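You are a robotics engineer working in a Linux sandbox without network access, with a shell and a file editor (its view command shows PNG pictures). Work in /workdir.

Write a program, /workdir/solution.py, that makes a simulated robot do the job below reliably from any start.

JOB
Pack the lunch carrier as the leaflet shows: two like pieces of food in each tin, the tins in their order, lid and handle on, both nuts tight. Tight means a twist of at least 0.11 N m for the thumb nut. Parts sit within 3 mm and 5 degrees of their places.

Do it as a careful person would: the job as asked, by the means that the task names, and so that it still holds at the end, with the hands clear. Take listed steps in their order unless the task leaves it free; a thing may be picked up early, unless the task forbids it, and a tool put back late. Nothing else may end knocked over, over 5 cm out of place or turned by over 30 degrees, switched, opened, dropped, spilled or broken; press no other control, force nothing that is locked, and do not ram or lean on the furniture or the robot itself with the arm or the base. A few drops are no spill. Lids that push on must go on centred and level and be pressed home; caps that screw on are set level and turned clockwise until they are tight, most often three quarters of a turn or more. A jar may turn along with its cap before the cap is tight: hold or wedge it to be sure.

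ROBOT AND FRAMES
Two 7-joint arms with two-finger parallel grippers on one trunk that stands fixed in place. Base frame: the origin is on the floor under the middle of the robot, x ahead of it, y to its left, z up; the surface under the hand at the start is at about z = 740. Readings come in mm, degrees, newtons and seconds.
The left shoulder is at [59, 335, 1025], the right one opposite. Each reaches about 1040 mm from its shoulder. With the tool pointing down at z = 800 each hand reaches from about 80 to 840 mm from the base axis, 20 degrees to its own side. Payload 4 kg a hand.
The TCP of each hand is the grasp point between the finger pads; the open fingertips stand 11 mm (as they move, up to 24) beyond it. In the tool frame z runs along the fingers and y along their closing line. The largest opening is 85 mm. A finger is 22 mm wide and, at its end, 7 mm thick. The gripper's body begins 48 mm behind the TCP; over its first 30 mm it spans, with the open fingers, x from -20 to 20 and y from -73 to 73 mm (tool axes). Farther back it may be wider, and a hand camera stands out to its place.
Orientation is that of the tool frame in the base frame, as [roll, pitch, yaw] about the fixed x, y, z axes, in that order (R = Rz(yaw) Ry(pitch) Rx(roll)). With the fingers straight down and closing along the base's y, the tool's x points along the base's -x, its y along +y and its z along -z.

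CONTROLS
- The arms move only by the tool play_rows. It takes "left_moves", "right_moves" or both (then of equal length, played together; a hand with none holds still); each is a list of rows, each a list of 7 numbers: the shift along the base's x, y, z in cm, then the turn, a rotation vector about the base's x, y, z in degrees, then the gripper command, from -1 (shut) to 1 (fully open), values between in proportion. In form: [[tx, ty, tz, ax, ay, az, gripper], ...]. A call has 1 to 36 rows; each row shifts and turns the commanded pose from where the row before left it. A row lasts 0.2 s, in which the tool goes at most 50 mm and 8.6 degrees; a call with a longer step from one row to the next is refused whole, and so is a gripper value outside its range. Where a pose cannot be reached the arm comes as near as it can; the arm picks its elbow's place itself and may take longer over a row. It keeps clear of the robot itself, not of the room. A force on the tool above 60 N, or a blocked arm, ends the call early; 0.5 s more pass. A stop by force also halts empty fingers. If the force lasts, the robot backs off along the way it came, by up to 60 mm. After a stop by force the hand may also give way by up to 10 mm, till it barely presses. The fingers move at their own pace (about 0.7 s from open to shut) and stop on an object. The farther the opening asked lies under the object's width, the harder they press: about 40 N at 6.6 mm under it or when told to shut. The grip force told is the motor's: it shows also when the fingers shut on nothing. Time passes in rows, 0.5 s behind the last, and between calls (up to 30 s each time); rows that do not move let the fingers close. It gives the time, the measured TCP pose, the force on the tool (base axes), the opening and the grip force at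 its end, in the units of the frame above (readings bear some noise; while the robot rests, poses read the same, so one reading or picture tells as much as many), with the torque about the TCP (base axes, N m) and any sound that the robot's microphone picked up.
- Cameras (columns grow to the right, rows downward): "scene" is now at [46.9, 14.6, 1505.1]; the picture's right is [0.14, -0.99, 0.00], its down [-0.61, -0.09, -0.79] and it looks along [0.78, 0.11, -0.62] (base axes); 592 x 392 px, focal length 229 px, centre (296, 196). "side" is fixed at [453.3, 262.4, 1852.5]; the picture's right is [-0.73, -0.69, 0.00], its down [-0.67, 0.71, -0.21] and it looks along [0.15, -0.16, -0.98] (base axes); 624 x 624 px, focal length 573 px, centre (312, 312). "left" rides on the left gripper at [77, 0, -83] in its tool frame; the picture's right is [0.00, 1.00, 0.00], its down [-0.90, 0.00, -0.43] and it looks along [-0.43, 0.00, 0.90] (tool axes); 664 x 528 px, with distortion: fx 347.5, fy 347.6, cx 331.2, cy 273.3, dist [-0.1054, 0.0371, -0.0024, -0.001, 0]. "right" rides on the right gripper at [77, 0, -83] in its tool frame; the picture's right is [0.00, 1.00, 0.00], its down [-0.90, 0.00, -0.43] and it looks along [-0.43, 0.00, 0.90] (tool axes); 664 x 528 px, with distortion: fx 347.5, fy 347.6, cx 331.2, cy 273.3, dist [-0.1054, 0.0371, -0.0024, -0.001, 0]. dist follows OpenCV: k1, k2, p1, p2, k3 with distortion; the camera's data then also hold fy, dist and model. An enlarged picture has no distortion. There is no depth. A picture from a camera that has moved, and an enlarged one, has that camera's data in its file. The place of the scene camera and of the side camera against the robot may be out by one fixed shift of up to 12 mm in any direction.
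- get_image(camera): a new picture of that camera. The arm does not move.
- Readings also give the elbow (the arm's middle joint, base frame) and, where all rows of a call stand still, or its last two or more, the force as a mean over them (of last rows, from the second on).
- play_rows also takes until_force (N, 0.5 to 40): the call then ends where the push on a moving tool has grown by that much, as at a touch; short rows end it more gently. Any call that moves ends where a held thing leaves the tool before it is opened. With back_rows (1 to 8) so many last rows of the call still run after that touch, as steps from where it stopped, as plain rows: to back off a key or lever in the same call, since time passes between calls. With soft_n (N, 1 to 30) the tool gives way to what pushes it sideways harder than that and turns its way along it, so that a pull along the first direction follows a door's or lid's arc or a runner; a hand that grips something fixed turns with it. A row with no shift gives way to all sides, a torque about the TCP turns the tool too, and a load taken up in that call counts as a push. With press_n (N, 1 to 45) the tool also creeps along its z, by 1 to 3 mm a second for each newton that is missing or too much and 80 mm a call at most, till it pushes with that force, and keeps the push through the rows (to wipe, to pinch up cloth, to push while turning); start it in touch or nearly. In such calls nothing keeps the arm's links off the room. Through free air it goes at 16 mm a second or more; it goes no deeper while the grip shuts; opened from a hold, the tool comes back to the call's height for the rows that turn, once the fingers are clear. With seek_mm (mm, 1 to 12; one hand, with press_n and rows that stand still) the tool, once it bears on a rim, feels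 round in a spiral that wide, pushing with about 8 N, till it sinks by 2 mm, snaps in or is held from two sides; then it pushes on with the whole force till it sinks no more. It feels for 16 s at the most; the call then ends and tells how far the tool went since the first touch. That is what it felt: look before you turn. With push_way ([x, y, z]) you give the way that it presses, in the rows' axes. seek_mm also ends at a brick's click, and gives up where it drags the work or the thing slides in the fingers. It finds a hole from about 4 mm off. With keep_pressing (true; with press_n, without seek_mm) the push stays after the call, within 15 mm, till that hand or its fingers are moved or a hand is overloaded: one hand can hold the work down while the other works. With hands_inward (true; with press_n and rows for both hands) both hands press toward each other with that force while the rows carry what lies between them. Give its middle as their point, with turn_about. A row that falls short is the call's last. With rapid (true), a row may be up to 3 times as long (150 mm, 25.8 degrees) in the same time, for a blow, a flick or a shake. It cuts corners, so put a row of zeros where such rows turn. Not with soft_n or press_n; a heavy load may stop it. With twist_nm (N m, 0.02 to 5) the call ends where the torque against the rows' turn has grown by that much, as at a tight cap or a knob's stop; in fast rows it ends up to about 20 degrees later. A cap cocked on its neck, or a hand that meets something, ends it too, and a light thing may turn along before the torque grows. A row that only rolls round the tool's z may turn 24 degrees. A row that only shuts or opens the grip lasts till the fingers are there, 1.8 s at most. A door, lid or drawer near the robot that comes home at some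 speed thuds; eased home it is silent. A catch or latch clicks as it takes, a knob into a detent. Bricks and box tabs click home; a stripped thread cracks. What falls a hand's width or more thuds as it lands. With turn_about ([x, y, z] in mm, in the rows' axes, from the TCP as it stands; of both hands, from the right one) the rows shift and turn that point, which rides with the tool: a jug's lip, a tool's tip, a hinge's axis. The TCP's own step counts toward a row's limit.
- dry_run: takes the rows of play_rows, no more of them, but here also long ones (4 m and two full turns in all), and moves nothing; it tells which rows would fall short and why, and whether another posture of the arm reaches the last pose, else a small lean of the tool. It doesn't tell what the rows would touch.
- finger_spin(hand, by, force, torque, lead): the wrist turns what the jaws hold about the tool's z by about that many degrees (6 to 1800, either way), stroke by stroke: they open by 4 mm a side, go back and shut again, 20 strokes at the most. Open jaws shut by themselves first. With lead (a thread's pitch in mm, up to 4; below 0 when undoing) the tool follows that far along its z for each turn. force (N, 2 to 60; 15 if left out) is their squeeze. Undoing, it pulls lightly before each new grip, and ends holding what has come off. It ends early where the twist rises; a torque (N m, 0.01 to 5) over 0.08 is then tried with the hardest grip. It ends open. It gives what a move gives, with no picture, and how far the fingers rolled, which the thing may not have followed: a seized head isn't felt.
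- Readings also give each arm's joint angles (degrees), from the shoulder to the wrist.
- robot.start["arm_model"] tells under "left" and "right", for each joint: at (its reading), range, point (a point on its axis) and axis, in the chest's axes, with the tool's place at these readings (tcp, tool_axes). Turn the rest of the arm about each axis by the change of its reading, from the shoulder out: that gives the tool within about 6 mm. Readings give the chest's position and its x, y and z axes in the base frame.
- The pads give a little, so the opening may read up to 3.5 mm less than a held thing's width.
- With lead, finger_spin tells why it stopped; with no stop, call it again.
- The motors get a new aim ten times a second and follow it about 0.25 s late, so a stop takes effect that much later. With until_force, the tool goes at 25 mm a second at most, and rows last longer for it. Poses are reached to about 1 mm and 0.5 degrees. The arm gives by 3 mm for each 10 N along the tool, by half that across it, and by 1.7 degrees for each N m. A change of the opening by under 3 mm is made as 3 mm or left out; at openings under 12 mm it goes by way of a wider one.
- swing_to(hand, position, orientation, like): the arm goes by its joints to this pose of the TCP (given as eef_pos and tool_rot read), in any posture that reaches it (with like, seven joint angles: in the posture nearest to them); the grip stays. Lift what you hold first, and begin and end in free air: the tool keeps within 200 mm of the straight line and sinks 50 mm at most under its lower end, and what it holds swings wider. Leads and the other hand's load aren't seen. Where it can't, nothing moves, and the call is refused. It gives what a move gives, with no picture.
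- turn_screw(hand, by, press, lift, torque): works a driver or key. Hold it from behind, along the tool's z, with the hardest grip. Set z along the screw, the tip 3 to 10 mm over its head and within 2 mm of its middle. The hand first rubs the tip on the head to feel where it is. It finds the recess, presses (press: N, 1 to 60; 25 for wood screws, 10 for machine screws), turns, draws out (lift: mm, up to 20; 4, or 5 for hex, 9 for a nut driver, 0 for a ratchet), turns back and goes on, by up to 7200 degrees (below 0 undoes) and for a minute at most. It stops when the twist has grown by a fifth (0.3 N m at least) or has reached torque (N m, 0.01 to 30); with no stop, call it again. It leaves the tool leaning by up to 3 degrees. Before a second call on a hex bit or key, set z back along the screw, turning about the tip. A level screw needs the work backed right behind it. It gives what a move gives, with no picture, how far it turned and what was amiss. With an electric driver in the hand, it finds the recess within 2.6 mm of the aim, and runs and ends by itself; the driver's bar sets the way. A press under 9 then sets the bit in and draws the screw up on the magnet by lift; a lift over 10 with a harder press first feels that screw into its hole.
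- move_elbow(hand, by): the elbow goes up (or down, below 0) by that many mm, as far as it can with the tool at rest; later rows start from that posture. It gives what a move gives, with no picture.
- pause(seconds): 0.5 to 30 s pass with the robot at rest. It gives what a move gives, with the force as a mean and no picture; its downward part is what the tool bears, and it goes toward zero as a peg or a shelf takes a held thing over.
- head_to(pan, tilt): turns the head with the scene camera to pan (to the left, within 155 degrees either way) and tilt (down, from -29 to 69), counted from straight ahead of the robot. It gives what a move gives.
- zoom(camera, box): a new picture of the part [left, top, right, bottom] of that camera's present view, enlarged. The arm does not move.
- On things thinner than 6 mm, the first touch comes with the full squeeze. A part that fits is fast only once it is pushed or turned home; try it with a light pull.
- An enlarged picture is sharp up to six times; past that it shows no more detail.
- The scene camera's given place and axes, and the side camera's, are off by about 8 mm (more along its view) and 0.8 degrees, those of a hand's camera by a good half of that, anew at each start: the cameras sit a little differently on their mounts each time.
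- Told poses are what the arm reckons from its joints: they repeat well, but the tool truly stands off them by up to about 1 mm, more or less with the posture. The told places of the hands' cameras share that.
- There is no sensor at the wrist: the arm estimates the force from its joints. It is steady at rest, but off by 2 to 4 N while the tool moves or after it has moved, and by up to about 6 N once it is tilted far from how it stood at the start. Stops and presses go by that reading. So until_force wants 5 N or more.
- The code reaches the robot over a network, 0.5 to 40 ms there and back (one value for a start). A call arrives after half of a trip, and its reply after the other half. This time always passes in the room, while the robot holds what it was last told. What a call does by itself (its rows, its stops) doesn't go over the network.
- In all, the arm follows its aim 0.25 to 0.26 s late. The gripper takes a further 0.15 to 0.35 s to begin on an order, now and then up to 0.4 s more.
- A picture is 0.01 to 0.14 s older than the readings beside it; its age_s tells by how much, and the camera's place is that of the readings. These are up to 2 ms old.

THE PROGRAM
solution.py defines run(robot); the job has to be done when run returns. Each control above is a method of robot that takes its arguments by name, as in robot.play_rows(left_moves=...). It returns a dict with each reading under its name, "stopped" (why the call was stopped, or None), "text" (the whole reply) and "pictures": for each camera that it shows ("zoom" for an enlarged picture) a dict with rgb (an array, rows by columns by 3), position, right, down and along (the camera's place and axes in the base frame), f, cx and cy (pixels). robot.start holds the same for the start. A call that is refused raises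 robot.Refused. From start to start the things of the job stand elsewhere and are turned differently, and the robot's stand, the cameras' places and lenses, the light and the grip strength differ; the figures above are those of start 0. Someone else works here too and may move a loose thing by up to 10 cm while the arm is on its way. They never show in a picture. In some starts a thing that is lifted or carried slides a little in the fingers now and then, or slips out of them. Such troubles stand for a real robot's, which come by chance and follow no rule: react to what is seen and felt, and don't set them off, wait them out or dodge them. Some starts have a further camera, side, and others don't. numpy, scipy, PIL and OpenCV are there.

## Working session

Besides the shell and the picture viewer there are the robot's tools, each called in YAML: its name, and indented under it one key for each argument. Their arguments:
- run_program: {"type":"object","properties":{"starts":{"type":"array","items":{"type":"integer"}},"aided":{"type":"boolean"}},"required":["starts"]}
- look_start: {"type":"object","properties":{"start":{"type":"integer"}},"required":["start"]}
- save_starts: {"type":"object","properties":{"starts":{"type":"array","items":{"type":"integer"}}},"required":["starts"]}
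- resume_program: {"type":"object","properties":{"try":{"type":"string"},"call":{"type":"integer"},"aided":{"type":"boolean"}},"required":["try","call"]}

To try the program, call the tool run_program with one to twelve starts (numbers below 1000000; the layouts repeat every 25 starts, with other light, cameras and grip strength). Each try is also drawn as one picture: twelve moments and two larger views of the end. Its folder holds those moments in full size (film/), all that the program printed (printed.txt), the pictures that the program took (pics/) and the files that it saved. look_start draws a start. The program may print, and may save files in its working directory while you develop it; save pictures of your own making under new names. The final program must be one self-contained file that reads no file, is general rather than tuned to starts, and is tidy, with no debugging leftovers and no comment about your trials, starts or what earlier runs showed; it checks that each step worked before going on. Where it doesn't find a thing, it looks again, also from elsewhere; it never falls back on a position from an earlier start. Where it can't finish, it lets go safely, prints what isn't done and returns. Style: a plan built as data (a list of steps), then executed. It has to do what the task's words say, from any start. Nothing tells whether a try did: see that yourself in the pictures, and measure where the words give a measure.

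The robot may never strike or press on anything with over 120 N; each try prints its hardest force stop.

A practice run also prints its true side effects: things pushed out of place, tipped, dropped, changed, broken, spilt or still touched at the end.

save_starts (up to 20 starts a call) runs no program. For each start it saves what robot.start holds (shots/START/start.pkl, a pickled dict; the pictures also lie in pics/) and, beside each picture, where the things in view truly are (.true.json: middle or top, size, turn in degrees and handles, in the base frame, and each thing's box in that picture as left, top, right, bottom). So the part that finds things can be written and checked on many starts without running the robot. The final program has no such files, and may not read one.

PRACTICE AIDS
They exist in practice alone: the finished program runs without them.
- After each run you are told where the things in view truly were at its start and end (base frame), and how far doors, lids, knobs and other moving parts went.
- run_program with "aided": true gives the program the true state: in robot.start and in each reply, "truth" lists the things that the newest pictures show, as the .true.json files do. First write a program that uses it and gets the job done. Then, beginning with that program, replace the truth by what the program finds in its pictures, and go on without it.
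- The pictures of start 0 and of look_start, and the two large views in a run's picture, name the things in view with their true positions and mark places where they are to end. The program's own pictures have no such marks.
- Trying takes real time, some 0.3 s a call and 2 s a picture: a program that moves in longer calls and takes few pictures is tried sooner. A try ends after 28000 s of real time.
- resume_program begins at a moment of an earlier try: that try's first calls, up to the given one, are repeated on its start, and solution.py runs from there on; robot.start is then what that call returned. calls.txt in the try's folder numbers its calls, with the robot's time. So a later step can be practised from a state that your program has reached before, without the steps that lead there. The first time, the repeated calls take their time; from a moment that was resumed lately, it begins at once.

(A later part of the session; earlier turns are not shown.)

```bash
cd /workdir && cat src/p4_arm.py src/p5_parts.py
```

```text
# ---------------------------------------------------------------------------------- arms

SHOULDERS = {"left": np.array([60, 330, 1025]), "right": np.array([60, -330, 1025])}
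WRIST_TO_TCP, ARM_REACH = 309.5, 720
TWIST_SPAN = 143
EASY_POSTURE = [0, 25, 0, 85, 0, 70, 0]
FULL_OPENING = 85
TRAVEL_HEIGHT = TABLE + 260
NOMINAL_MOUNT = pose((77, 0, -82)) @ pose(turn=(0, -25.5, 0)) @ spin(90)


def gripper_boxes(gap):
    """The hand as boxes (low corner, high corner) in the tool frame; the fingers come first."""
    face, tip = gap / 2, 24.3 - 13.3 * (gap / FULL_OPENING) ** 2.3
    finger = np.array([[(-11, face, tip - 38), (11, face + 7.5, tip)],
                       [(-8, face + 7, tip - 32), (8, face + 14, tip - 7)],
                       [(-13, face, tip - 60), (13, face + 21, tip - 32)],
                       [(-19.5, face + 8, -55), (19.5, face + 32.5, tip - 42)]])
    body = [[(-20, -max(face + 31, 58), -80), (20, max(face + 31, 58), -48)],
            [(-42, -42, -330), (42, 42, -78)],
            [(55, -22, -110), (100, 22, -66)],
            [(-62, -45, -170), (80, 45, -98)]]
    return np.vstack([finger, np.sort(finger * (1, -1, 1), axis=1), body])


def box_corners(box):
    return np.stack(np.meshgrid(*box.T), -1).reshape(-1, 3)


def clearance(tools, gap, obstacles):
    """For each tool pose, the least distance from the hand to the balls (x, y, z, radius)."""
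    points = carried(inv(tools), obstacles[:, :3])
    least = np.full(len(tools), np.inf)
    for low, high in gripper_boxes(gap):
        outside = np.maximum(np.maximum(low - points, points - high), 0)
        least = np.minimum(least, np.min(norm(outside, axis=-1) - obstacles[:, 3], axis=-1))
    return least


def lean_and_yaw(tool):
    """A tool's orientation as a yaw about the vertical, followed by a lean away from it."""
    axis = np.cross((0, 0, -1), tool[..., :3, 2])
    lean = axis / (norm(axis, axis=-1, keepdims=True) + 1e-12) * tilt_of(tool)[..., None]
    return lean, bearing(-(pose(turn=-lean) @ tool)[..., :3, 0])


class Link:
    """The robot and its newest readings."""

    def __init__(self, robot):
        self.robot, self.readings = robot, robot.start

    def call(self, control, **arguments):
        try:
            reply = getattr(self.robot, control)(**arguments)
        except self.robot.Refused as refusal:
            raise Trouble(f"{control} was refused: {refusal}") from refusal
        if "left_eef_pos" in reply:
            self.readings = reply
        return reply


class Arm:
    """One arm with its gripper and camera."""

    def __init__(self, link, side):
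        self.link, self.side = link, side
        self.shoulder = SHOULDERS[side]
        self.mount = NOMINAL_MOUNT
        self.opening = FULL_OPENING
        self.is_parked = False
        self.load = None  # the thing that it holds
        self.grip = None  # the tool's pose in that thing's frame

    def reading(self, name):
        return self.link.readings[f"{self.side}_{name}"]

    @property
    def tool(self):
        turn = Rotation.from_euler("xyz", self.reading("tool_rot"), degrees=True)
        return pose(self.reading("eef_pos"), turn.as_rotvec(degrees=True))

    @property
    def gap(self):
        return self.reading("finger_gap")

    def is_at(self, tool):
        miss = inv(self.tool) @ tool
        return norm(place_of(miss)) < 5 and norm(turn_of(miss)) < 3

    def to_wrist(self, tools):
        return place_of(tools) - WRIST_TO_TCP * tools[..., :3, 2] - self.shoulder

    def overreach(self, tools):
        return norm(self.to_wrist(tools), axis=-1) - ARM_REACH

    def twist(self, tools):
        """The hand's yaw against the arm's own direction; the last joint bounds it."""
        return (lean_and_yaw(tools)[1] - bearing(self.to_wrist(tools))) % 360

    def within_reach(self, tools):
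        """The poses, drawn in toward the shoulder at the same height if they lie too far out."""
        wrist = self.to_wrist(tools)
        share = np.sqrt(ARM_REACH ** 2 - wrist[..., 2] ** 2) / norm(wrist[..., :2], axis=-1)
        return pose(np.minimum(share - 1, 0)[..., None] * wrist * (1, 1, 0)) @ tools

    def play(self, rows, **options):
        """Plays rows of (shift, turn) and tells why they were cut short, if they were."""
        grip = 2 * self.opening / FULL_OPENING - 1
        rows = [[*(float(mm) / 10 for mm in row[:3]), *map(float, row[3:]), grip] for row in rows]
        for first in range(0, len(rows), 36):
            reply = self.link.call("play_rows", **{f"{self.side}_moves": rows[first:first + 36]},
                                   **options)
            if reply["stopped"]:
                return reply["stopped"]
        return None

    def rows(self, targets, step, turn):
        """Rows along straight lines, turning the way round that the last joint allows."""
        rows = []
        for start, end in zip((self.tool, *targets), targets):
            (lean, yaw), (end_lean, end_yaw) = lean_and_yaw(start), lean_and_yaw(end)
            swing = end_yaw - yaw
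            swing += 360 * round((self.twist(end) - self.twist(start) - swing) / 360)
            shift = place_of(end) - place_of(start)
            count = int(max(norm(shift) / step, np.hypot(swing, norm(end_lean - lean)) / turn)) + 1
            share = np.linspace(0, 1, count + 1)
            path = pose(turn=lean + np.outer(share, end_lean - lean)) @ spin(yaw + swing * share)
            rows += [[*shift / count, *change] for change in turn_of(path[1:] @ inv(path[:-1]))]
        return rows

    def move(self, *targets, step=45, turn=7.5):
        """Goes through free air from pose to pose."""
        stopped = self.play([*self.rows(targets, step, turn), np.zeros(6)])
        if stopped:
            raise Trouble(f"the {self.side} arm {stopped}")
        if not self.is_at(targets[-1]):
            raise Trouble(f"the {self.side} arm fell short")

    def ladder(self, tool, height):
        """Poses from this one up to a height, as straight as the arm's reach allows."""
        top = max(height - tool[2, 3], 0)
        rises = [rise for rise in (45, 120) if rise < top - 20] + [top]
        return [self.within_reach(raised(tool, rise)) for rise in rises]

    def rise(self):
        if self.tool[2, 3] < TRAVEL_HEIGHT - 5:
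            self.move(*self.ladder(self.tool, TRAVEL_HEIGHT))

    def travel(self, target, height=TRAVEL_HEIGHT):
        """Goes up, across at this height and down to a pose."""
        up, down = self.ladder(self.tool, height), self.ladder(target, height)[::-1]
        self.move(*up, up[-1], down[0], *down, target)

    def feel(self, *targets, force, step=4):
        """Goes slowly from pose to pose and tells whether it met something on the way."""
        return bool(self.play(self.rows(targets, step, 2), until_force=force))

    def set_jaws(self, opening):
        self.opening = opening
        self.play(np.zeros((2, 6)))

    def swing(self, target):
        """Goes to a pose by the joints, into the arm's easiest posture."""
        angles = Rotation.from_matrix(target[:3, :3]).as_euler("xyz", degrees=True)
        self.link.call("swing_to", hand=self.side, position=place_of(target).tolist(),
                       orientation=angles.tolist(), like=EASY_POSTURE)

    def snap(self):
        """A picture with its tool pose; the picture's axes tell that more finely."""
        picture = self.link.call("get_image", camera=self.side)["pictures"][self.side]
        axes = np.transpose([picture["right"], picture["down"], picture["along"]])
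        turn = Rotation.from_matrix(axes @ NOMINAL_MOUNT[:3, :3].T).as_rotvec(degrees=True)
        return picture, pose(self.reading("eef_pos"), turn), self.gap

    def view(self, snapshot=None):
        picture, tool, gap = snapshot or self.snap()
        fingers = [carried(tool, box_corners(box)) for box in gripper_boxes(gap)[:-3]]
        return View(picture, tool @ self.mount, tool).cover(fingers)

    def calibrate(self, snapshots):
        """Finds how the camera sits on the hand from pictures of the open and shut fingers."""
        middle = [box_corners(np.array([(-25, -22, -45), (25, 22, 40)]))]
        outside = [middle[0] + (0, 46 * side, 0) for side in SIDES]
        views = [View(picture, NOMINAL_MOUNT, None).cover(middle if gap > 40 else outside)
                 for picture, _, gap in snapshots]
        frame = best_of(pads_shape, views, grid(*[np.arange(-9, 9.1, 1.5)] * 3), 1.2)
        frame, quality = fit(pads_shape, views, frame, (9, 9, 9, 1, 1, 1), (1.5, 1, 0.7, 0.5, 0.5))
        if quality < 0.4:
            raise Trouble(f"the {self.side} camera does not show its fingers clearly")
        self.mount = inv(frame) @ NOMINAL_MOUNT


# ---------------------------------------------------------------------------------- parts

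FIXED = 1e-3
SURE = 0.55
WORKSPACE = (400, 1000, -470, 800)


@dataclass(frozen=True, eq=False)
class Kind:
    """How a sort of part looks and how it is taken."""
    name: str
    shape: Callable
    solids: list                  # upright cylinders: x, y, radius, bottom, top
    ring: tuple                   # a circle to find it by: radius, height, distance from the middle
    probe: np.ndarray = None      # points whose colour tells it from other things
    looks_right: Callable = None  # of that colour's red, green and blue
    is_round: bool = False
    grips: np.ndarray = None      # tool poses in the part's frame
    play: tuple = None            # how far it may lie off that grip, along and about its axes
    opening: float = 0            # of the jaws on the way in
    squeeze: float = 0            # the opening asked for to hold it
    width: float = 0              # the opening that is read when it is held
    release: float = 0            # the opening that lets it go

    @property
    def symmetries(self):
        return spin(np.arange(0, 360, 15 if self.is_round else 180))

    @property
    def height(self):
        return max(top for *_, top in self.solids)

    @property
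    def standing(self):
        """How far a pose of it on a floor may be out; a small thing does not show its height."""
        return 5, 5, 1 if self.height > 28 else FIXED, FIXED, FIXED, FIXED if self.is_round else 5

    @property
    def slips(self):
        """The ways in which it may have slid or swung between the pads, in the tool frame."""
        x, _, z, _, pitch, _ = self.play
        steps = grid(np.arange(-3, 4) * x, z=np.arange(-2, 8) * z, pitch=np.arange(-6, 7) * pitch)
        return pose((0, 0, 12)) @ steps @ pose((0, 0, -12))


def grips_at(point, depth, tilts, yaws=(0,), rolls=(0,), rise=0):
    """Tool poses with this point `depth` beyond the TCP; `rise` is mm for each degree of tilt."""
    return np.array([raised(pointing(point, yaw, tilt), rise * abs(tilt))
                     @ pose(turn=(roll, 0, 0)) @ pose((0, 0, -depth))
                     for yaw, tilt, roll in product(yaws, tilts, rolls)])


def spot(height, radius):
    return arc((0, 0, height), radius, 16)[:, :3]


def food(name, profile, squeeze, looks_right):
    return Kind(name, food_shape(profile), [(0, 0, 21.5, 0, 16), (0, 0, 14, 0, profile[-1][1])],
                (21, 9, 0), spot(16, 10), looks_right, is_round=True,
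                grips=grips_at((0, 0, 3), 22, (0, 6, 12), rise=0.12),
                play=(FIXED, FIXED, 1, FIXED, FIXED, FIXED),
                opening=56, squeeze=squeeze, width=41.5, release=50)


def is_leaf_green(red, green, blue):
    return green > 0.98 * red and red < 190 and blue < 0.9 * green


TIN_EARS = [(x * side, 0, 10, EAR_UNDERSIDE, 32) for x in (65, 75) for side in SIDES]
HANDLE_FEET = [(x * side, 0, 15, 0, HANDLE_FOOT) for x in (45, 60, 73) for side in SIDES]
FRAME_RODS = [(ROD_X * side, 0, *size) for side in SIDES
              for size in ((14, 0, FRAME_TOP), (3, 0, ROD_TOP))]

FRAME = Kind("frame", frame_shape, [(0, 0, 63, 0, FRAME_TOP), *FRAME_RODS], (62.5, 6, 0),
             spot(FRAME_TOP, 40), lambda red, green, blue: blue > 0.55 * red)
TIN = Kind("tin", tin_shape, [(0, 0, TIN_RADIUS, 0, TIN_HEIGHT), *TIN_EARS], (57.1, 39, 0),
           grips=np.vstack([grips_at((0, 58.6 * side, 26), 10, (0, 8, 16, 24, -8, -16), (0, 180))
                            for side in SIDES]),
           play=(2, 1, 2, 2, 3, 2), opening=30, squeeze=0, width=4, release=20)
LID = Kind("lid", lid_shape, [(0, 0, 60, 0, LID_FACE), (0, 0, 11.2, LID_FACE, 29)],
           (60, LID_FACE, 0), spot(29, 5), lambda red, green, blue: red < 150, is_round=True,
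           grips=grips_at((0, 0, 21), 17, (0, 10, 20, 28, 35), rise=0.06),
           play=(2, 0.4, 2, 0.5, 3, FIXED), opening=50, squeeze=0, width=22.3, release=45)
HANDLE = Kind("handle", handle_shape, HANDLE_GRIP + HANDLE_FEET, (12.55, HANDLE_FOOT, ROD_X),
              grips=grips_at((0, 0, BAR_HEIGHT), 8, (0, 8, 16, 24, -8, -16), (0,),
                             (0, 8, 16, 24, -8, -16, -24)),
              play=(3, 1, 2, 2, 3, 1.5), opening=50, squeeze=0, width=18.7, release=45)
NUT = Kind("nut", nut_shape, [(0, 0, 12.5, 0, NUT_HEIGHT)], (NUT_RADIUS, NUT_HEIGHT, 0),
           spot(NUT_HEIGHT, 8), lambda red, green, blue: red > 90 and blue < 0.93 * green,
           is_round=True, grips=grips_at((0, 0, 10), 16.5, (22, 28, 35), rise=0.12),
           play=(1.5, 0.4, 1, FIXED, 1, FIXED), opening=42, squeeze=20, width=24, release=33)
VINE_LEAF = food("vine leaf", [(19, 2), (21.1, 8), (21.1, 13), (19.8, 16.5), (12, 21)], 39,
                 is_leaf_green)
KIBBEH = food("kibbeh", [(19, 1), (21.1, 6), (20.6, 12), (17, 19.5), (7, 26)], 41,
              lambda red, green, blue: green < 0.66 * red)
BISCUIT = food("biscuit", [(19, 1), (20.9, 4.5), (20.2, 11), (16, 18), (6, 22)], 41,
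               lambda red, green, blue: green > 0.78 * red and not is_leaf_green(red, green, blue))
FOODS = (VINE_LEAF, KIBBEH, BISCUIT)
TIN_COLOURS = ("red", "yellow", "green")  # by the share of green in their enamel


def looks_like(kind, views, frame):
    return kind.probe is None or kind.looks_right(*colour_at(views, frame, kind.probe))


def locate(kind, views, region, height, count):
    """The agreement and pose of each thing of this kind that stands at this height."""
    radius, level, offset = kind.ring
    sightings = []
    for middle in find_rings(views, region, height + level, radius, count):
        near = [view for view in views
                if view.shows(view.project(middle + spot(0, radius))).mean() > 0.3]
        if not near or any(apart(pose(middle), other) < offset + 5 for _, other in sightings):
            continue
        guess = pose(middle - (0, 0, level))
        if not kind.is_round:
            turns = guess @ spin(np.arange(0, 360 if offset else 180, 2)) @ pose((-offset, 0, 0))
            merits = [agreement(kind.shape, near, some, 1.5)
                      for some in np.split(turns, len(turns) // 15)]
            guess = turns[np.argmax(np.concatenate(merits))]
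        frame, quality = fit(kind.shape, near, guess, kind.standing)
        if quality > SURE and looks_like(kind, near, frame):
            sightings.append((quality, frame))
    return sightings


def enamel_green(views, frame):
    """The share of green against red in a tin's outer wall."""
    colours = []
    for view in views:
        eye, wall = view.eye(frame), arc((0, 0, 22), 60, 60)
        sight = (eye - wall[:, :3]) / norm(eye - wall[:, :3], axis=1, keepdims=True)
        facing = np.sum(sight * wall[:, 6:9], axis=1) > 0.25
        if facing.any():
            colours += list(view.colours(carried(frame, wall[facing, :3])))
    red, green, _ = np.median(colours, axis=0) + 1 if colours else (np.nan,) * 3
    return green / red


def platter_outline(views):
    """Points round the rim of the largest blue thing on the table, or None."""
    points = ground_plan(WORKSPACE, TABLE + PLATTER_RIM - 2, 3)
    votes = 0
    for view in views:
        pixels = view.project(points)
        red, _, blue = np.moveaxis(sample(view.rgb, pixels).astype(int), -1, 0)
        votes = votes + view.shows(pixels) * np.where(blue > 1.1 * red + 5, 1, -1)
    count, labels, sizes, _ = cv2.connectedComponentsWithStats(np.uint8(votes > 0))
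    if count < 2:
        return None
    blue = points[labels == 1 + np.argmax(sizes[1:, cv2.CC_STAT_AREA])]
    corners = cv2.boxPoints(cv2.minAreaRect(np.float32(blue[:, :2])))
    rim = np.vstack([np.linspace(a, b, 30) for a, b in zip(corners, np.roll(corners, 1, 0))])
    return np.c_[rim, np.full(len(rim), TABLE + PLATTER_RIM)]


def is_within(outline, points):
    """Whether the points lie inside the outline's convex hull in the ground plan."""
    return Delaunay(outline[:, :2]).find_simplex(points[..., :2]) >= 0


@dataclass(eq=False)
class Thing:
    name: str
    kind: Kind
    frame: np.ndarray = None

    def balls(self):
        """Its upper outlines and thin rods as balls (x, y, z, radius)."""
        balls = []
        for x, y, radius, bottom, top in self.kind.solids:
            if radius < 4:
                balls += [(x, y, z, radius) for z in np.arange(top - 2, bottom, -7)]
            else:
                outline = arc((x, y, top), radius, int(0.6 * radius) + 4)
                balls += [(*point, 0) for point in outline[:, :3]]
        balls = np.array(balls)
        return np.c_[carried(self.frame, balls[:, :3]), balls[:, 3]]

    def hulls(self):
        return [carried(self.frame, np.vstack([spot(z, radius * 1.03) + (x, y, 0) for z in levels]))
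                for x, y, radius, *levels in self.kind.solids]

    def covers(self, frame):
        """Whether it stands where this pose is."""
        x, y, z = place_of(inv(self.frame) @ frame)
        return -30 < z < 3 and any(np.hypot(x - cx, y - cy) < radius
                                   for cx, cy, radius, *_ in self.kind.solids)


class Bench:
    """What is known of the things on the table and of what is packed."""

    def __init__(self):
        self.carrier = Thing("frame", FRAME)
        self.parts = [*[Thing(f"{colour} tin", TIN) for colour in TIN_COLOURS],
                      *[Thing(kind.name, kind) for kind in (LID, HANDLE, NUT, NUT, *FOODS, *FOODS)]]
        self.seats = {}  # for each packed part, its pose on the carrier
        self.platter = None

    @property
    def loose(self):
        return [thing for thing in self.parts if thing not in self.seats]

    def packed(self, *kinds):
        return [thing for thing in self.seats if thing.kind in kinds]

    def others(self, but=()):
        return [thing for thing in (self.carrier, *self.parts)
                if thing not in but and thing.frame is not None]

    def obstacles(self, but=()):
        return np.vstack([np.c_[self.platter, np.zeros(len(self.platter))],
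                          *[thing.balls() for thing in self.others(but)]])

    def top(self):
        """The height of the carrier with all that is packed."""
        return max(thing.frame[2, 3] + thing.kind.height for thing in (self.carrier, *self.seats))

    def is_on_table(self, points):
        """Whether the points lie among the things, which all stand on the table."""
        return is_within(self.obstacles(), points)

    def floor_under(self, frame):
        """The height at which a loose thing rests here."""
        tins = self.packed(TIN)
        if tins and not self.packed(LID) and apart(frame, tins[-1].frame) < TIN_RADIUS - 15:
            return tins[-1].frame[2, 3] + TIN_FLOOR
        return TABLE + PLATTER_FLOOR * is_within(self.platter, place_of(frame))

    def note(self, thing, frame):
        """Notes where a thing is; the carrier's ends keep their names and its contents follow."""
        if thing is self.carrier and thing.frame is not None:
            frame = frame @ spin(180 * (abs(wrap(yaw_of(frame) - yaw_of(thing.frame))) > 90))
            for part, seat in self.seats.items():
                part.frame = frame @ seat
        thing.frame = frame

    def search(self, things, views, region, count):
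        """The poses of what looks like these like things and is not known as something else."""
        kind = self.carrier_kind() if things == [self.carrier] else things[0].kind
        known = [thing for thing in self.others(things) if kind.name != "carrier"
                 or thing not in self.seats]
        floors = {TABLE}
        if kind in (NUT, *FOODS):
            floors |= {TABLE + PLATTER_FLOOR, self.floor_under(self.carrier.frame)}
        sightings = [(quality, frame) for floor in floors
                     for quality, frame in locate(kind, views, region, floor, count)
                     if (len(floors) == 1 or self.floor_under(frame) == floor)
                     and not any(thing.covers(frame) for thing in known)]
        return [frame for _, frame in sorted(sightings, key=lambda sighting: -sighting[0])]

    def take_stock(self, views):
        """Finds all that stands loose in pictures of the whole table; tells what it misses."""
        self.platter = platter_outline(views)
        if self.platter is None:
            return ["platter"]
        missing = []
        standing = self.loose + [self.carrier] * (not self.seats)
        for kind, count in ((FRAME, 5), (TIN, 6), (LID, 6), (HANDLE, 30), (NUT, 14),
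                            *[(food, 12) for food in FOODS]):
            things = [thing for thing in standing if thing.kind is kind]
            frames = self.search(things, views, WORKSPACE, count)[:len(things)] if things else []
            if kind is TIN:
                greens = [enamel_green(views, frame) for frame in frames]
                frames = [frames[k] for k in np.argsort(greens) if np.isfinite(greens[k])]
            if len(frames) == len(things):
                for thing, frame in zip(things, frames):
                    self.note(thing, frame)
            elif kind is FRAME:
                return [kind.name]
            else:
                missing.append(kind.name)
        return missing

    def confirm(self, thing, views):
        """Measures a thing where it should be; tells whether it is there."""
        kind = self.carrier_kind() if thing is self.carrier else thing.kind
        frame, quality = settle(kind.shape, views, thing.frame, kind.standing)
        if quality > SURE and looks_like(kind, views, frame):
            self.note(thing, frame)
            return True
        return False

    def follow(self, thing, views):
        """Finds a thing where it should be or where it has been moved; tells whether it could."""
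        if self.confirm(thing, views):
            return True
        x, y, _ = place_of(thing.frame)
        frames = self.search([thing], views, (x - 140, x + 140, y - 140, y + 140), 12)
        if frames:
            self.note(thing, frames[0])
        return bool(frames)

    def carrier_kind(self):
        """How the carrier looks from above with what is packed so far."""
        layers = self.packed(TIN, LID)
        if not layers:
            return FRAME
        shown = layers[-1:] + self.packed(HANDLE)
        levels = [self.seats[thing][2, 3] for thing in shown]
        stack = [(0, 0, TIN_RADIUS, 0, levels[0] + shown[0].kind.ring[1])]
        tall = [(x, y, radius, self.seats[thing][2, 3] + bottom, self.seats[thing][2, 3] + top)
                for thing in self.packed(HANDLE) for x, y, radius, bottom, top in HANDLE_GRIP]
        nuts = [(*self.seats[nut][:2, 3], 12.5, stack[0][4], self.seats[nut][2, 3] + NUT_HEIGHT)
                for nut in self.packed(NUT)]

        def shape(eye):
            top, *handle = (lifted(thing.kind.shape, eye, z) for thing, z in zip(shown, levels))
            rods = unhidden(self.rods_shape(eye), eye, stack)
            return unhidden(np.vstack([unhidden(np.vstack([top, rods]), eye, tall), *handle]),
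                            eye, nuts)

        radius, level, _ = shown[0].kind.ring
        return Kind("carrier", shape, FRAME.solids, (radius, levels[0] + level, 0))

    def rods_shape(self, eye, sides=SIDES):
        """The rods above all that is threaded on them."""
        levels = [self.seats[thing][2, 3] + (32 if thing.kind is TIN else HANDLE_FOOT)
                  for thing in self.packed(TIN, HANDLE)]
        return np.vstack([rod_shape(eye, side, max([60, *levels]) + 2) for side in sides])
```

```bash
cd /workdir && cat src/p3_vision.py src/p6_plan.py
```

```text
# ---------------------------------------------------------------------------------- vision

# Colour axes in which the table's grain is faint and any change of hue is strong.
COLOUR_AXES = np.array([[0.47, 0.32, 0.19], [-0.70, 0.10, 1.32], [-0.62, 1.26, -0.62]], np.float32)


def sample(image, pixels):
    pixels = pixels.astype(np.float32)
    return cv2.remap(image, pixels[..., 0], pixels[..., 1], cv2.INTER_LINEAR,
                     borderMode=cv2.BORDER_REPLICATE)


def edge_field(image, blur):
    """For each pixel a vector at twice the angle of its edge, of length 1 at a clear edge."""
    smooth = cv2.GaussianBlur(image, (0, 0), blur)
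    dx, dy = (cv2.Sobel(smooth, cv2.CV_32F, *order, scale=blur / 8) for order in ((1, 0), (0, 1)))
    xx, yy, xy = (np.einsum("ijk,ijk->ij", a, b) for a, b in ((dx, dx), (dy, dy), (dx, dy)))
    return np.dstack([xx - yy, 2 * xy]) / (xx + yy + 16)[..., None]


def doubled(normals):
    x, y = normals[..., 0], normals[..., 1]
    return np.stack([x * x - y * y, 2 * x * y], -1)


class View:
    """A picture, the poses of its camera and tool, and which of its pixels are not covered."""

    def __init__(self, picture, camera, tool):
        self.picture, self.camera, self.tool = picture, camera, tool
        self.rgb = picture["rgb"]
        self.image = cv2.GaussianBlur(cv2.transform(np.float32(self.rgb), COLOUR_AXES), (0, 0), 0.8)
        self.clear = np.zeros(self.rgb.shape[:2], np.uint8)
        self.clear[4:-4, 4:-4] = 1
        self.fields = {}

    def project(self, points):
        local = (points - place_of(self.camera)) @ self.camera[:3, :3]
        depth = np.maximum(local[..., 2], 1)
        x, y = (np.clip(local[..., axis] / depth, -1.6, 1.6) for axis in (0, 1))
        k1, k2, p1, p2, k3 = self.picture["dist"]
        rr = x * x + y * y
        gain = 1 + rr * (k1 + rr * (k2 + rr * k3))
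        u = x * gain + 2 * p1 * x * y + p2 * (rr + 2 * x * x)
        v = y * gain + p1 * (rr + 2 * y * y) + 2 * p2 * x * y
        return np.stack([self.picture["cx"] - 0.5 + self.picture["f"] * u,
                         self.picture["cy"] - 0.5 + self.picture["fy"] * v], -1)

    def shows(self, pixels):
        index = np.clip(np.rint(pixels).astype(int), 0, np.array(self.clear.shape[::-1]) - 1)
        return self.clear[index[..., 1], index[..., 0]] > 0

    def cover(self, hulls):
        """Leaves out what lies behind these convex bodies, each given by its corners."""
        for corners in hulls:
            outline = cv2.convexHull(np.int32(np.rint(self.project(corners))))
            cv2.fillConvexPoly(self.clear, outline, 0)
            cv2.polylines(self.clear, [outline], True, 0, 5)
        return self

    def eye(self, frame):
        return place_of(inv(frame) @ self.camera)

    def scale(self, frame):
        """Pixels for each mm near this frame."""
        return self.picture["f"] / max(norm(self.eye(frame)) * 0.9, 60)

    def colours(self, points):
        pixels = self.project(points)
        return sample(self.rgb, pixels[None])[0][self.shows(pixels)].astype(float)

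    def trace(self, frames, edges):
        """Where the edges fall in the picture, and their normals there."""
        pixels = self.project(carried(frames, edges[:, :3]))
        along = self.project(carried(frames, edges[:, :3] + 0.1 * edges[:, 3:6])) - pixels
        return pixels, along[..., ::-1] * (1, -1) / (norm(along, axis=-1, keepdims=True) + 1e-9)

    def support(self, frames, edges, slack):
        """For each frame: the evidence for the edges within `slack` mm, and how many show."""
        blur = float(np.clip(round(0.7 * slack * self.scale(frames[0])), 1, 5))
        if blur not in self.fields:
            self.fields[blur] = edge_field(self.image, blur)
        pixels, normals = self.trace(frames, edges)
        shown = self.shows(pixels)
        evidence = np.sum(sample(self.fields[blur], pixels) * doubled(normals), axis=-1)
        return np.sum(evidence * shown, axis=-1), np.sum(shown, axis=-1)

    def match(self, frame, edges, reach):
        """How far each edge must move to meet one in the picture, and how the pose moves it."""
        pixels, normals = self.trace(frame, edges)
        outward = self.project(carried(frame, edges[:, :3] + 0.1 * edges[:, 6:9])) - pixels
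        normals *= np.where(np.sum(outward * normals, axis=1) < 0, -1, 1)[:, None]
        steps = np.arange(-reach - 1, reach + 1.01, 0.5)
        line = pixels[:, None] + steps[:, None] * normals[:, None]
        sideways = (normals[:, ::-1] * (1, -1))[:, None]
        profile = sum(sample(self.image, line + k * sideways) for k in (-1, 0, 1)) / 3
        slope, steps = profile[:, 2:] - profile[:, :-2], steps[2:-2]
        strength = norm(slope, axis=2)
        before, here, after = strength[:, :-2], strength[:, 1:-1], strength[:, 2:]
        peak = (here >= before) & (here >= after) & (slope[:, 1:-1, 0] * edges[:, 9:] >= 0)
        merit = peak * np.minimum(here, 20 if reach < 6 else 60) * np.exp(-(steps / reach) ** 2)
        best = np.arange(len(edges)), np.argmax(merit, axis=1)
        bend = np.minimum(before[best] - 2 * here[best] + after[best], -1e-6)
        offsets = steps[best[1]] + 0.25 * (before[best] - after[best]) / bend
        nudges = pose(0.01 * np.eye(6)[:, :3], 0.01 * np.eye(6)[:, 3:])
        moved = self.project(carried(frame @ nudges, edges[:, :3])) - pixels
        found = self.shows(pixels) & (merit[best] > 0) & (here[best] > 2.5)
        return offsets[found], np.sum(moved * normals, axis=-1).T[found] / 0.01


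def agreement(shape, views, frames, slack=0.5):
    """For each pose, the share of the shape's edges that the pictures bear out."""
    evidence = shown = 0
    for view in views:
        more, count = view.support(frames, shape(view.eye(frames[len(frames) // 2])), slack)
        evidence, shown = evidence + more, shown + count
    return evidence / np.maximum(shown, max(20, 0.7 * np.max(shown)))


def best_of(shape, views, frames, slack):
    return frames[np.argmax(agreement(shape, views, frames, slack))]


def fit(shape, views, guess, spread, reaches=(3, 2, 1.2, 0.8, 0.8)):
    """The pose near `guess` that lays the shape on the pictures' edges, and its agreement.

    `spread` is how far the guess may be out, along and about its own three axes.
    """
    frame, stiffness = guess, np.diag(1 / np.square(spread))
    for reach in reaches:
        pixels = [max(2, reach * view.scale(frame)) for view in views]
        matches = [view.match(frame, shape(view.eye(frame)), span)
                   for view, span in zip(views, pixels)]
        offsets, slopes = (np.concatenate(part) for part in zip(*matches))
        drift = inv(guess) @ frame
        drift = np.r_[place_of(drift), turn_of(drift)]
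        step = np.zeros(6)
        for tolerance in max(pixels) / np.array([1, 2, 3, 4, 4]):
            weights = 0.25 / (1 + ((offsets - slopes @ step) / tolerance) ** 2)
            step = np.linalg.solve(slopes.T * weights @ slopes + stiffness,
                                   slopes.T * weights @ offsets - stiffness @ drift)
        frame = frame @ pose(step[:3], step[3:])
    return frame, agreement(shape, views, frame[None])[0]


def settle(shape, views, guess, spread):
    """Like `fit`, but from the best of many poses over the spread's x, y and yaw."""
    x, y, yaw = (step * np.arange(-int(spread[axis]), int(spread[axis]) + 1)
                 for axis, step in ((0, 1.5), (1, 1.5), (5, 1.5)))
    start = best_of(shape, views, guess @ grid(x, y, yaw=yaw), 0.7)
    return fit(shape, views, start, spread, (2, 1.2, 0.8, 0.8))


def ground_plan(region, height, cell):
    """Points on a level grid over the region (x from, x to, y from, y to)."""
    x, y = np.meshgrid(np.arange(*region[:2], cell), np.arange(*region[2:], cell))
    return np.dstack([x, y, np.full(x.shape, height)])


def find_rings(views, region, height, radius, count, cell=1.5):
    """The middles of the most likely level circles of this radius at this height."""
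    points = ground_plan(np.add(region, np.multiply(radius, (-1, 1, -1, 1))), height, cell)
    evidence = seen = 0
    for view in views:
        pixels = view.project(points)
        shown = view.shows(pixels)
        evidence = evidence + edge_field(sample(view.image, pixels), 0.8) * shown[..., None]
        seen = seen + shown
    evidence = np.float32(evidence / np.maximum(seen, 1)[..., None])
    half = int(radius / cell) + 3
    spokes = np.dstack(np.meshgrid(*[cell * np.arange(-half, half + 1)] * 2))
    distance = norm(spokes, axis=2, keepdims=True) + 1e-9
    template = np.exp(-((distance - radius) / cell) ** 2) * doubled(spokes / distance)
    votes = sum(cv2.filter2D(evidence[..., k], -1, np.float32(template[..., k]),
                             borderType=cv2.BORDER_CONSTANT) for k in (0, 1))
    peaks = (votes >= cv2.dilate(votes, np.ones((15, 15), np.uint8))) & (votes > 0)
    return points[peaks][np.argsort(-votes[peaks])[:count]]


def colour_at(views, frame, points):
    """The middling colour of these points of a part; black if none of them shows."""
    colours = np.vstack([view.colours(carried(frame, points)) for view in views])
    return np.median(colours, axis=0) + 1 if len(colours) else np.ones(3)


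# ---------------------------------------------------------------------------------- planning

TIN_LEANS = grid(roll=(0, -5, 5, -10, 10, -14, 14))
FOOD_LEANS = np.array([raised(pose(turn=turn), -0.35 * norm(turn)) for turn in
                       [(0, 0, 0), *spot(0, 5)[::2], *spot(0, 10)]])
CARRIER_PLAN = np.array([(0, 0, 63), (ROD_X, 0, 14), (-ROD_X, 0, 14)])


def leaning(tools, leans, depth):
    """Each tool pose with each lean about the point that lies `depth` beyond its TCP."""
    pivot = pose((0, 0, depth))
    return (tools[:, None] @ pivot @ leans @ inv(pivot)).reshape(-1, 4, 4)


def strain(arm, tools, gap, obstacles, rise):
    """How awkward it is to come down to each tool pose, straight over the last `rise` mm.

    It is infinite where the arm does not reach or the hand would touch something.
    """
    over = arm.overreach(raised(tools, rise))
    twist = np.abs(arm.twist(tools) - 180)
    able = (over < 0) & (twist < TWIST_SPAN)
    room = np.zeros(len(tools))
    if able.any():
        near = obstacles[norm(obstacles[:, :2] - place_of(tools)[:, :2].mean(0), axis=1) < 330]
        near = np.vstack([near, (0, 0, 0, 0)])
        room[able] = np.min([clearance(arm.within_reach(raised(tools[able], height)), gap, near)
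                             for height in (0, 60, 120)], axis=0)
    backward = np.maximum(-tools[:, 2, 0], 0)
    cost = (0.1 * np.maximum(over + 30, 0) + 0.1 * np.maximum(twist - 100, 0) + 0.005 * twist
            + 0.8 * np.maximum(12 - room, 0) + 0.2 * tilt_of(tools) + 20 * backward)
    return np.where(able & (room > 1), cost, np.inf)


def way_in(arm, bench, thing, grip):
    """The cost and tool pose of the best way to take a thing with this grip."""
    kind, but, penalty = thing.kind, [thing], 0
    tools = levelled(thing.frame) @ kind.symmetries @ grip
    if kind is TIN:
        tools = leaning(tools, TIN_LEANS, 10)
        lift = place_of(tools @ inv(grip))[:, 2] - thing.frame[2, 3]
        penalty = np.where(lift > -0.1, 0.8 * lift, np.inf)
    elif kind in FOODS and bench.floor_under(thing.frame) > TABLE + PLATTER_FLOOR:
        along_divider = spin(yaw_of(bench.carrier.frame) + np.array([90, 270]))
        tools, but = pose(place_of(thing.frame)) @ along_divider @ grip, [thing, *bench.seats]
    costs = penalty + strain(arm, tools, kind.opening, bench.obstacles(but), 45)
    return costs.min(), tools[np.argmin(costs)]


def way_down(arm, bench, thing, grip, goal):
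    """The cost and tool pose of the best way to set a thing that is held so at its goal."""
    kind, but, rise = thing.kind, [thing], 40
    if kind in FOODS:
        tools = leaning(goal @ spin([90, 270]) @ grip, FOOD_LEANS, 20)
        but = [thing, *bench.seats]
    else:
        tools = goal @ kind.symmetries @ grip
    if kind is TIN:
        rise = TABLE + ROD_TOP - goal[2, 3]
    costs = strain(arm, tools, kind.release, bench.obstacles(but), rise)
    return costs.min(), tools[np.argmin(costs)]


def choose_grasp(arms, bench, thing, goal):
    """The cost, arm, grip and tool pose that suit both taking the thing and setting it down."""
    options = []
    for arm, grip in product(arms, thing.kind.grips):
        cost, tool = way_in(arm, bench, thing, grip)
        if np.isfinite(cost):
            cost += way_down(arm, bench, thing, grip, goal)[0] + 2 * arm.is_parked
        options.append((cost, arm, grip, tool))
    return min(options, key=lambda option: option[0])


def slide_path(start, end, count):
    """Level poses from one carrier pose to another, or to each of many, the short way round."""
    share = np.linspace(0, 1, count).reshape(-1, *[1] * (end.ndim - 2))
    turn = wrap(yaw_of(end) - yaw_of(start), 180)
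    places = place_of(start) + share[..., None] * (place_of(end) - place_of(start)) * (1, 1, 0)
    return pose(places) @ spin(yaw_of(start) + share * turn)


def carrier_room(frames, points):
    """For each carrier pose, its distance from the nearest of these points in the ground plan."""
    middles = carried(frames, CARRIER_PLAN * (1, 1, 0))[..., :2]
    return np.min(cKDTree(points[:, :2]).query(middles)[0] - CARRIER_PLAN[:, 2], axis=-1)


def is_in_the_way(nuts, start, spots):
    """Whether each nut would be swept by the carrier's slide or crowded by it afterward."""
    path = slide_path(start, spots, 12)
    return np.array([(carrier_room(path, place_of(nut)[None]).min(axis=0) < 32)
                     | (carrier_room(spots, place_of(nut)[None]) < 60) for nut in nuts])


def work_spot(bench, turner, helper):
    """Where the carrier is best packed: both arms reach it, and `turner` can turn both nuts."""
    here = levelled(bench.carrier.frame)
    places = ground_plan((450, 800, -100, 480), here[2, 3], 12).reshape(-1, 3)
    across = bearing(places - turner.shoulder) + 90
    spots = np.vstack([here[None], *[pose(places) @ spin(across + more) for more in (-8, 0, 8)]])
    nuts = [thing for thing in bench.loose if thing.kind is NUT]
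    fixed = bench.obstacles(but=[bench.carrier, *bench.seats, *nuts])
    path = slide_path(here, spots, 12)
    room = carrier_room(path, fixed)
    over = np.max([turner.overreach(pointing(place_of(spots @ pose((ROD_X * side, 0, 215))), 0))
                   for side in SIDES], axis=0)
    skew = np.abs(wrap(yaw_of(spots) - bearing(place_of(spots) - turner.shoulder) - 90, 180))
    stretch = norm((place_of(spots) - helper.shoulder)[:, :2], axis=1)
    on_table = bench.is_on_table(carried(spots, spot(0, 63))).all(axis=1)
    cost = (0.03 * apart(spots, here) + 0.3 * skew + 0.3 * np.maximum(over + 25, 0)
            + 0.25 * np.maximum(stretch - 690, 0) + 0.5 * np.maximum(50 - room[-1], 0)
            + 0.7 * np.maximum(25 - room.min(axis=0), 0) + 5 * (np.arange(len(spots)) > 0)
            + 3 * is_in_the_way([nut.frame for nut in nuts], here, spots).sum(axis=0))
    able = (over < 0) & (skew < 18) & on_table & (room.min(axis=0) >= min(8, room[0, 0] - 1))
    if not able.any():
        raise Trouble("there is no free place for the carrier within reach")
    return spots[np.argmin(np.where(able, cost, np.inf))]


def place_aside(bench, nut, spot_for_carrier, turner):
    """A free place on the table for a nut that is in the carrier's way."""
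    places = pose(ground_plan(WORKSPACE, TABLE, 15).reshape(-1, 3))
    room = cKDTree(bench.obstacles(but=[nut])[:, :2]).query(place_of(places)[:, :2])[0]
    free = (room > 65) & bench.is_on_table(carried(places, spot(0, 15))).all(axis=1)
    places = places[free & ~is_within(bench.platter, place_of(places))]
    places = places[~is_in_the_way(places, bench.carrier.frame, spot_for_carrier)]
    if not len(places):
        raise Trouble("there is no free place for the nut")
    over = turner.overreach(pointing(place_of(raised(places, 80)), 0))
    cost = (apart(places, nut.frame) + 3 * np.maximum(over + 20, 0)
            + 3 * np.maximum(170 - apart(places, spot_for_carrier), 0))
    return places[np.argmin(cost)]


def slide_tools(arm, bench, tool, target):
    """The tool poses that draw the carrier toward its target, as far as the arm can go."""
    path = slide_path(bench.carrier.frame, target, 25)
    tools = path @ inv(path[0]) @ tool
    others = bench.obstacles(but=[bench.carrier, *bench.seats])
    able = ((arm.overreach(raised(tools, 45)) < 0) & (np.abs(arm.twist(tools) - 180) < TWIST_SPAN)
            & (clearance(tools, TIN.release, others) > 5))
    return tools[:np.argmin(np.append(able, False))]


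def choose_slide(arms, bench, tin, target):
    """The cost, arm, grip and tool pose for drawing the carrier along by a tin's wall."""
    options = []
    for arm, grip in product(arms, TIN.grips):
        tool = levelled(tin.frame) @ grip
        count = len(slide_tools(arm, bench, tool, target))
        cost = strain(arm, tool[None], TIN.opening, bench.obstacles(but=[tin]), 45)[0]
        cost += 1.6 * (25 - count) + 2 * arm.is_parked
        options.append((cost if count > 1 else np.inf, arm, grip, tool))
    return min(options, key=lambda option: option[0])


def overlook(arm, tool, point, height):
    """The hand turned as `tool`, at this height, with the point well in its camera's view."""
    sight, offset = tool[:3, :3] @ (-0.3, 0, 1), tool[:3, :3] @ place_of(NOMINAL_MOUNT)
    eye = point + sight * (height + offset[2] - point[2]) / sight[2]
    return arm.within_reach(pose(eye - offset - place_of(tool)) @ tool)


def vantage(arm, view, tool, needed, wanted):
    """A pose level with `tool` from which most of these points show past what `view` covers."""
    tools = arm.within_reach(grid(*[np.arange(-135, 136, 15)] * 2) @ tool)
    merit = -0.0012 * apart(tools, tool)
    for points, weight in ((needed, 1), (wanted, 0.5)):
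        margins = np.vstack([points + shift for shift in spot(0, 8)[::4]])
        shown = view.shows(view.project(carried(view.tool @ inv(tools), margins)))
        merit += weight * shown.mean(axis=1)
    return tools[np.argmax(merit)]
```

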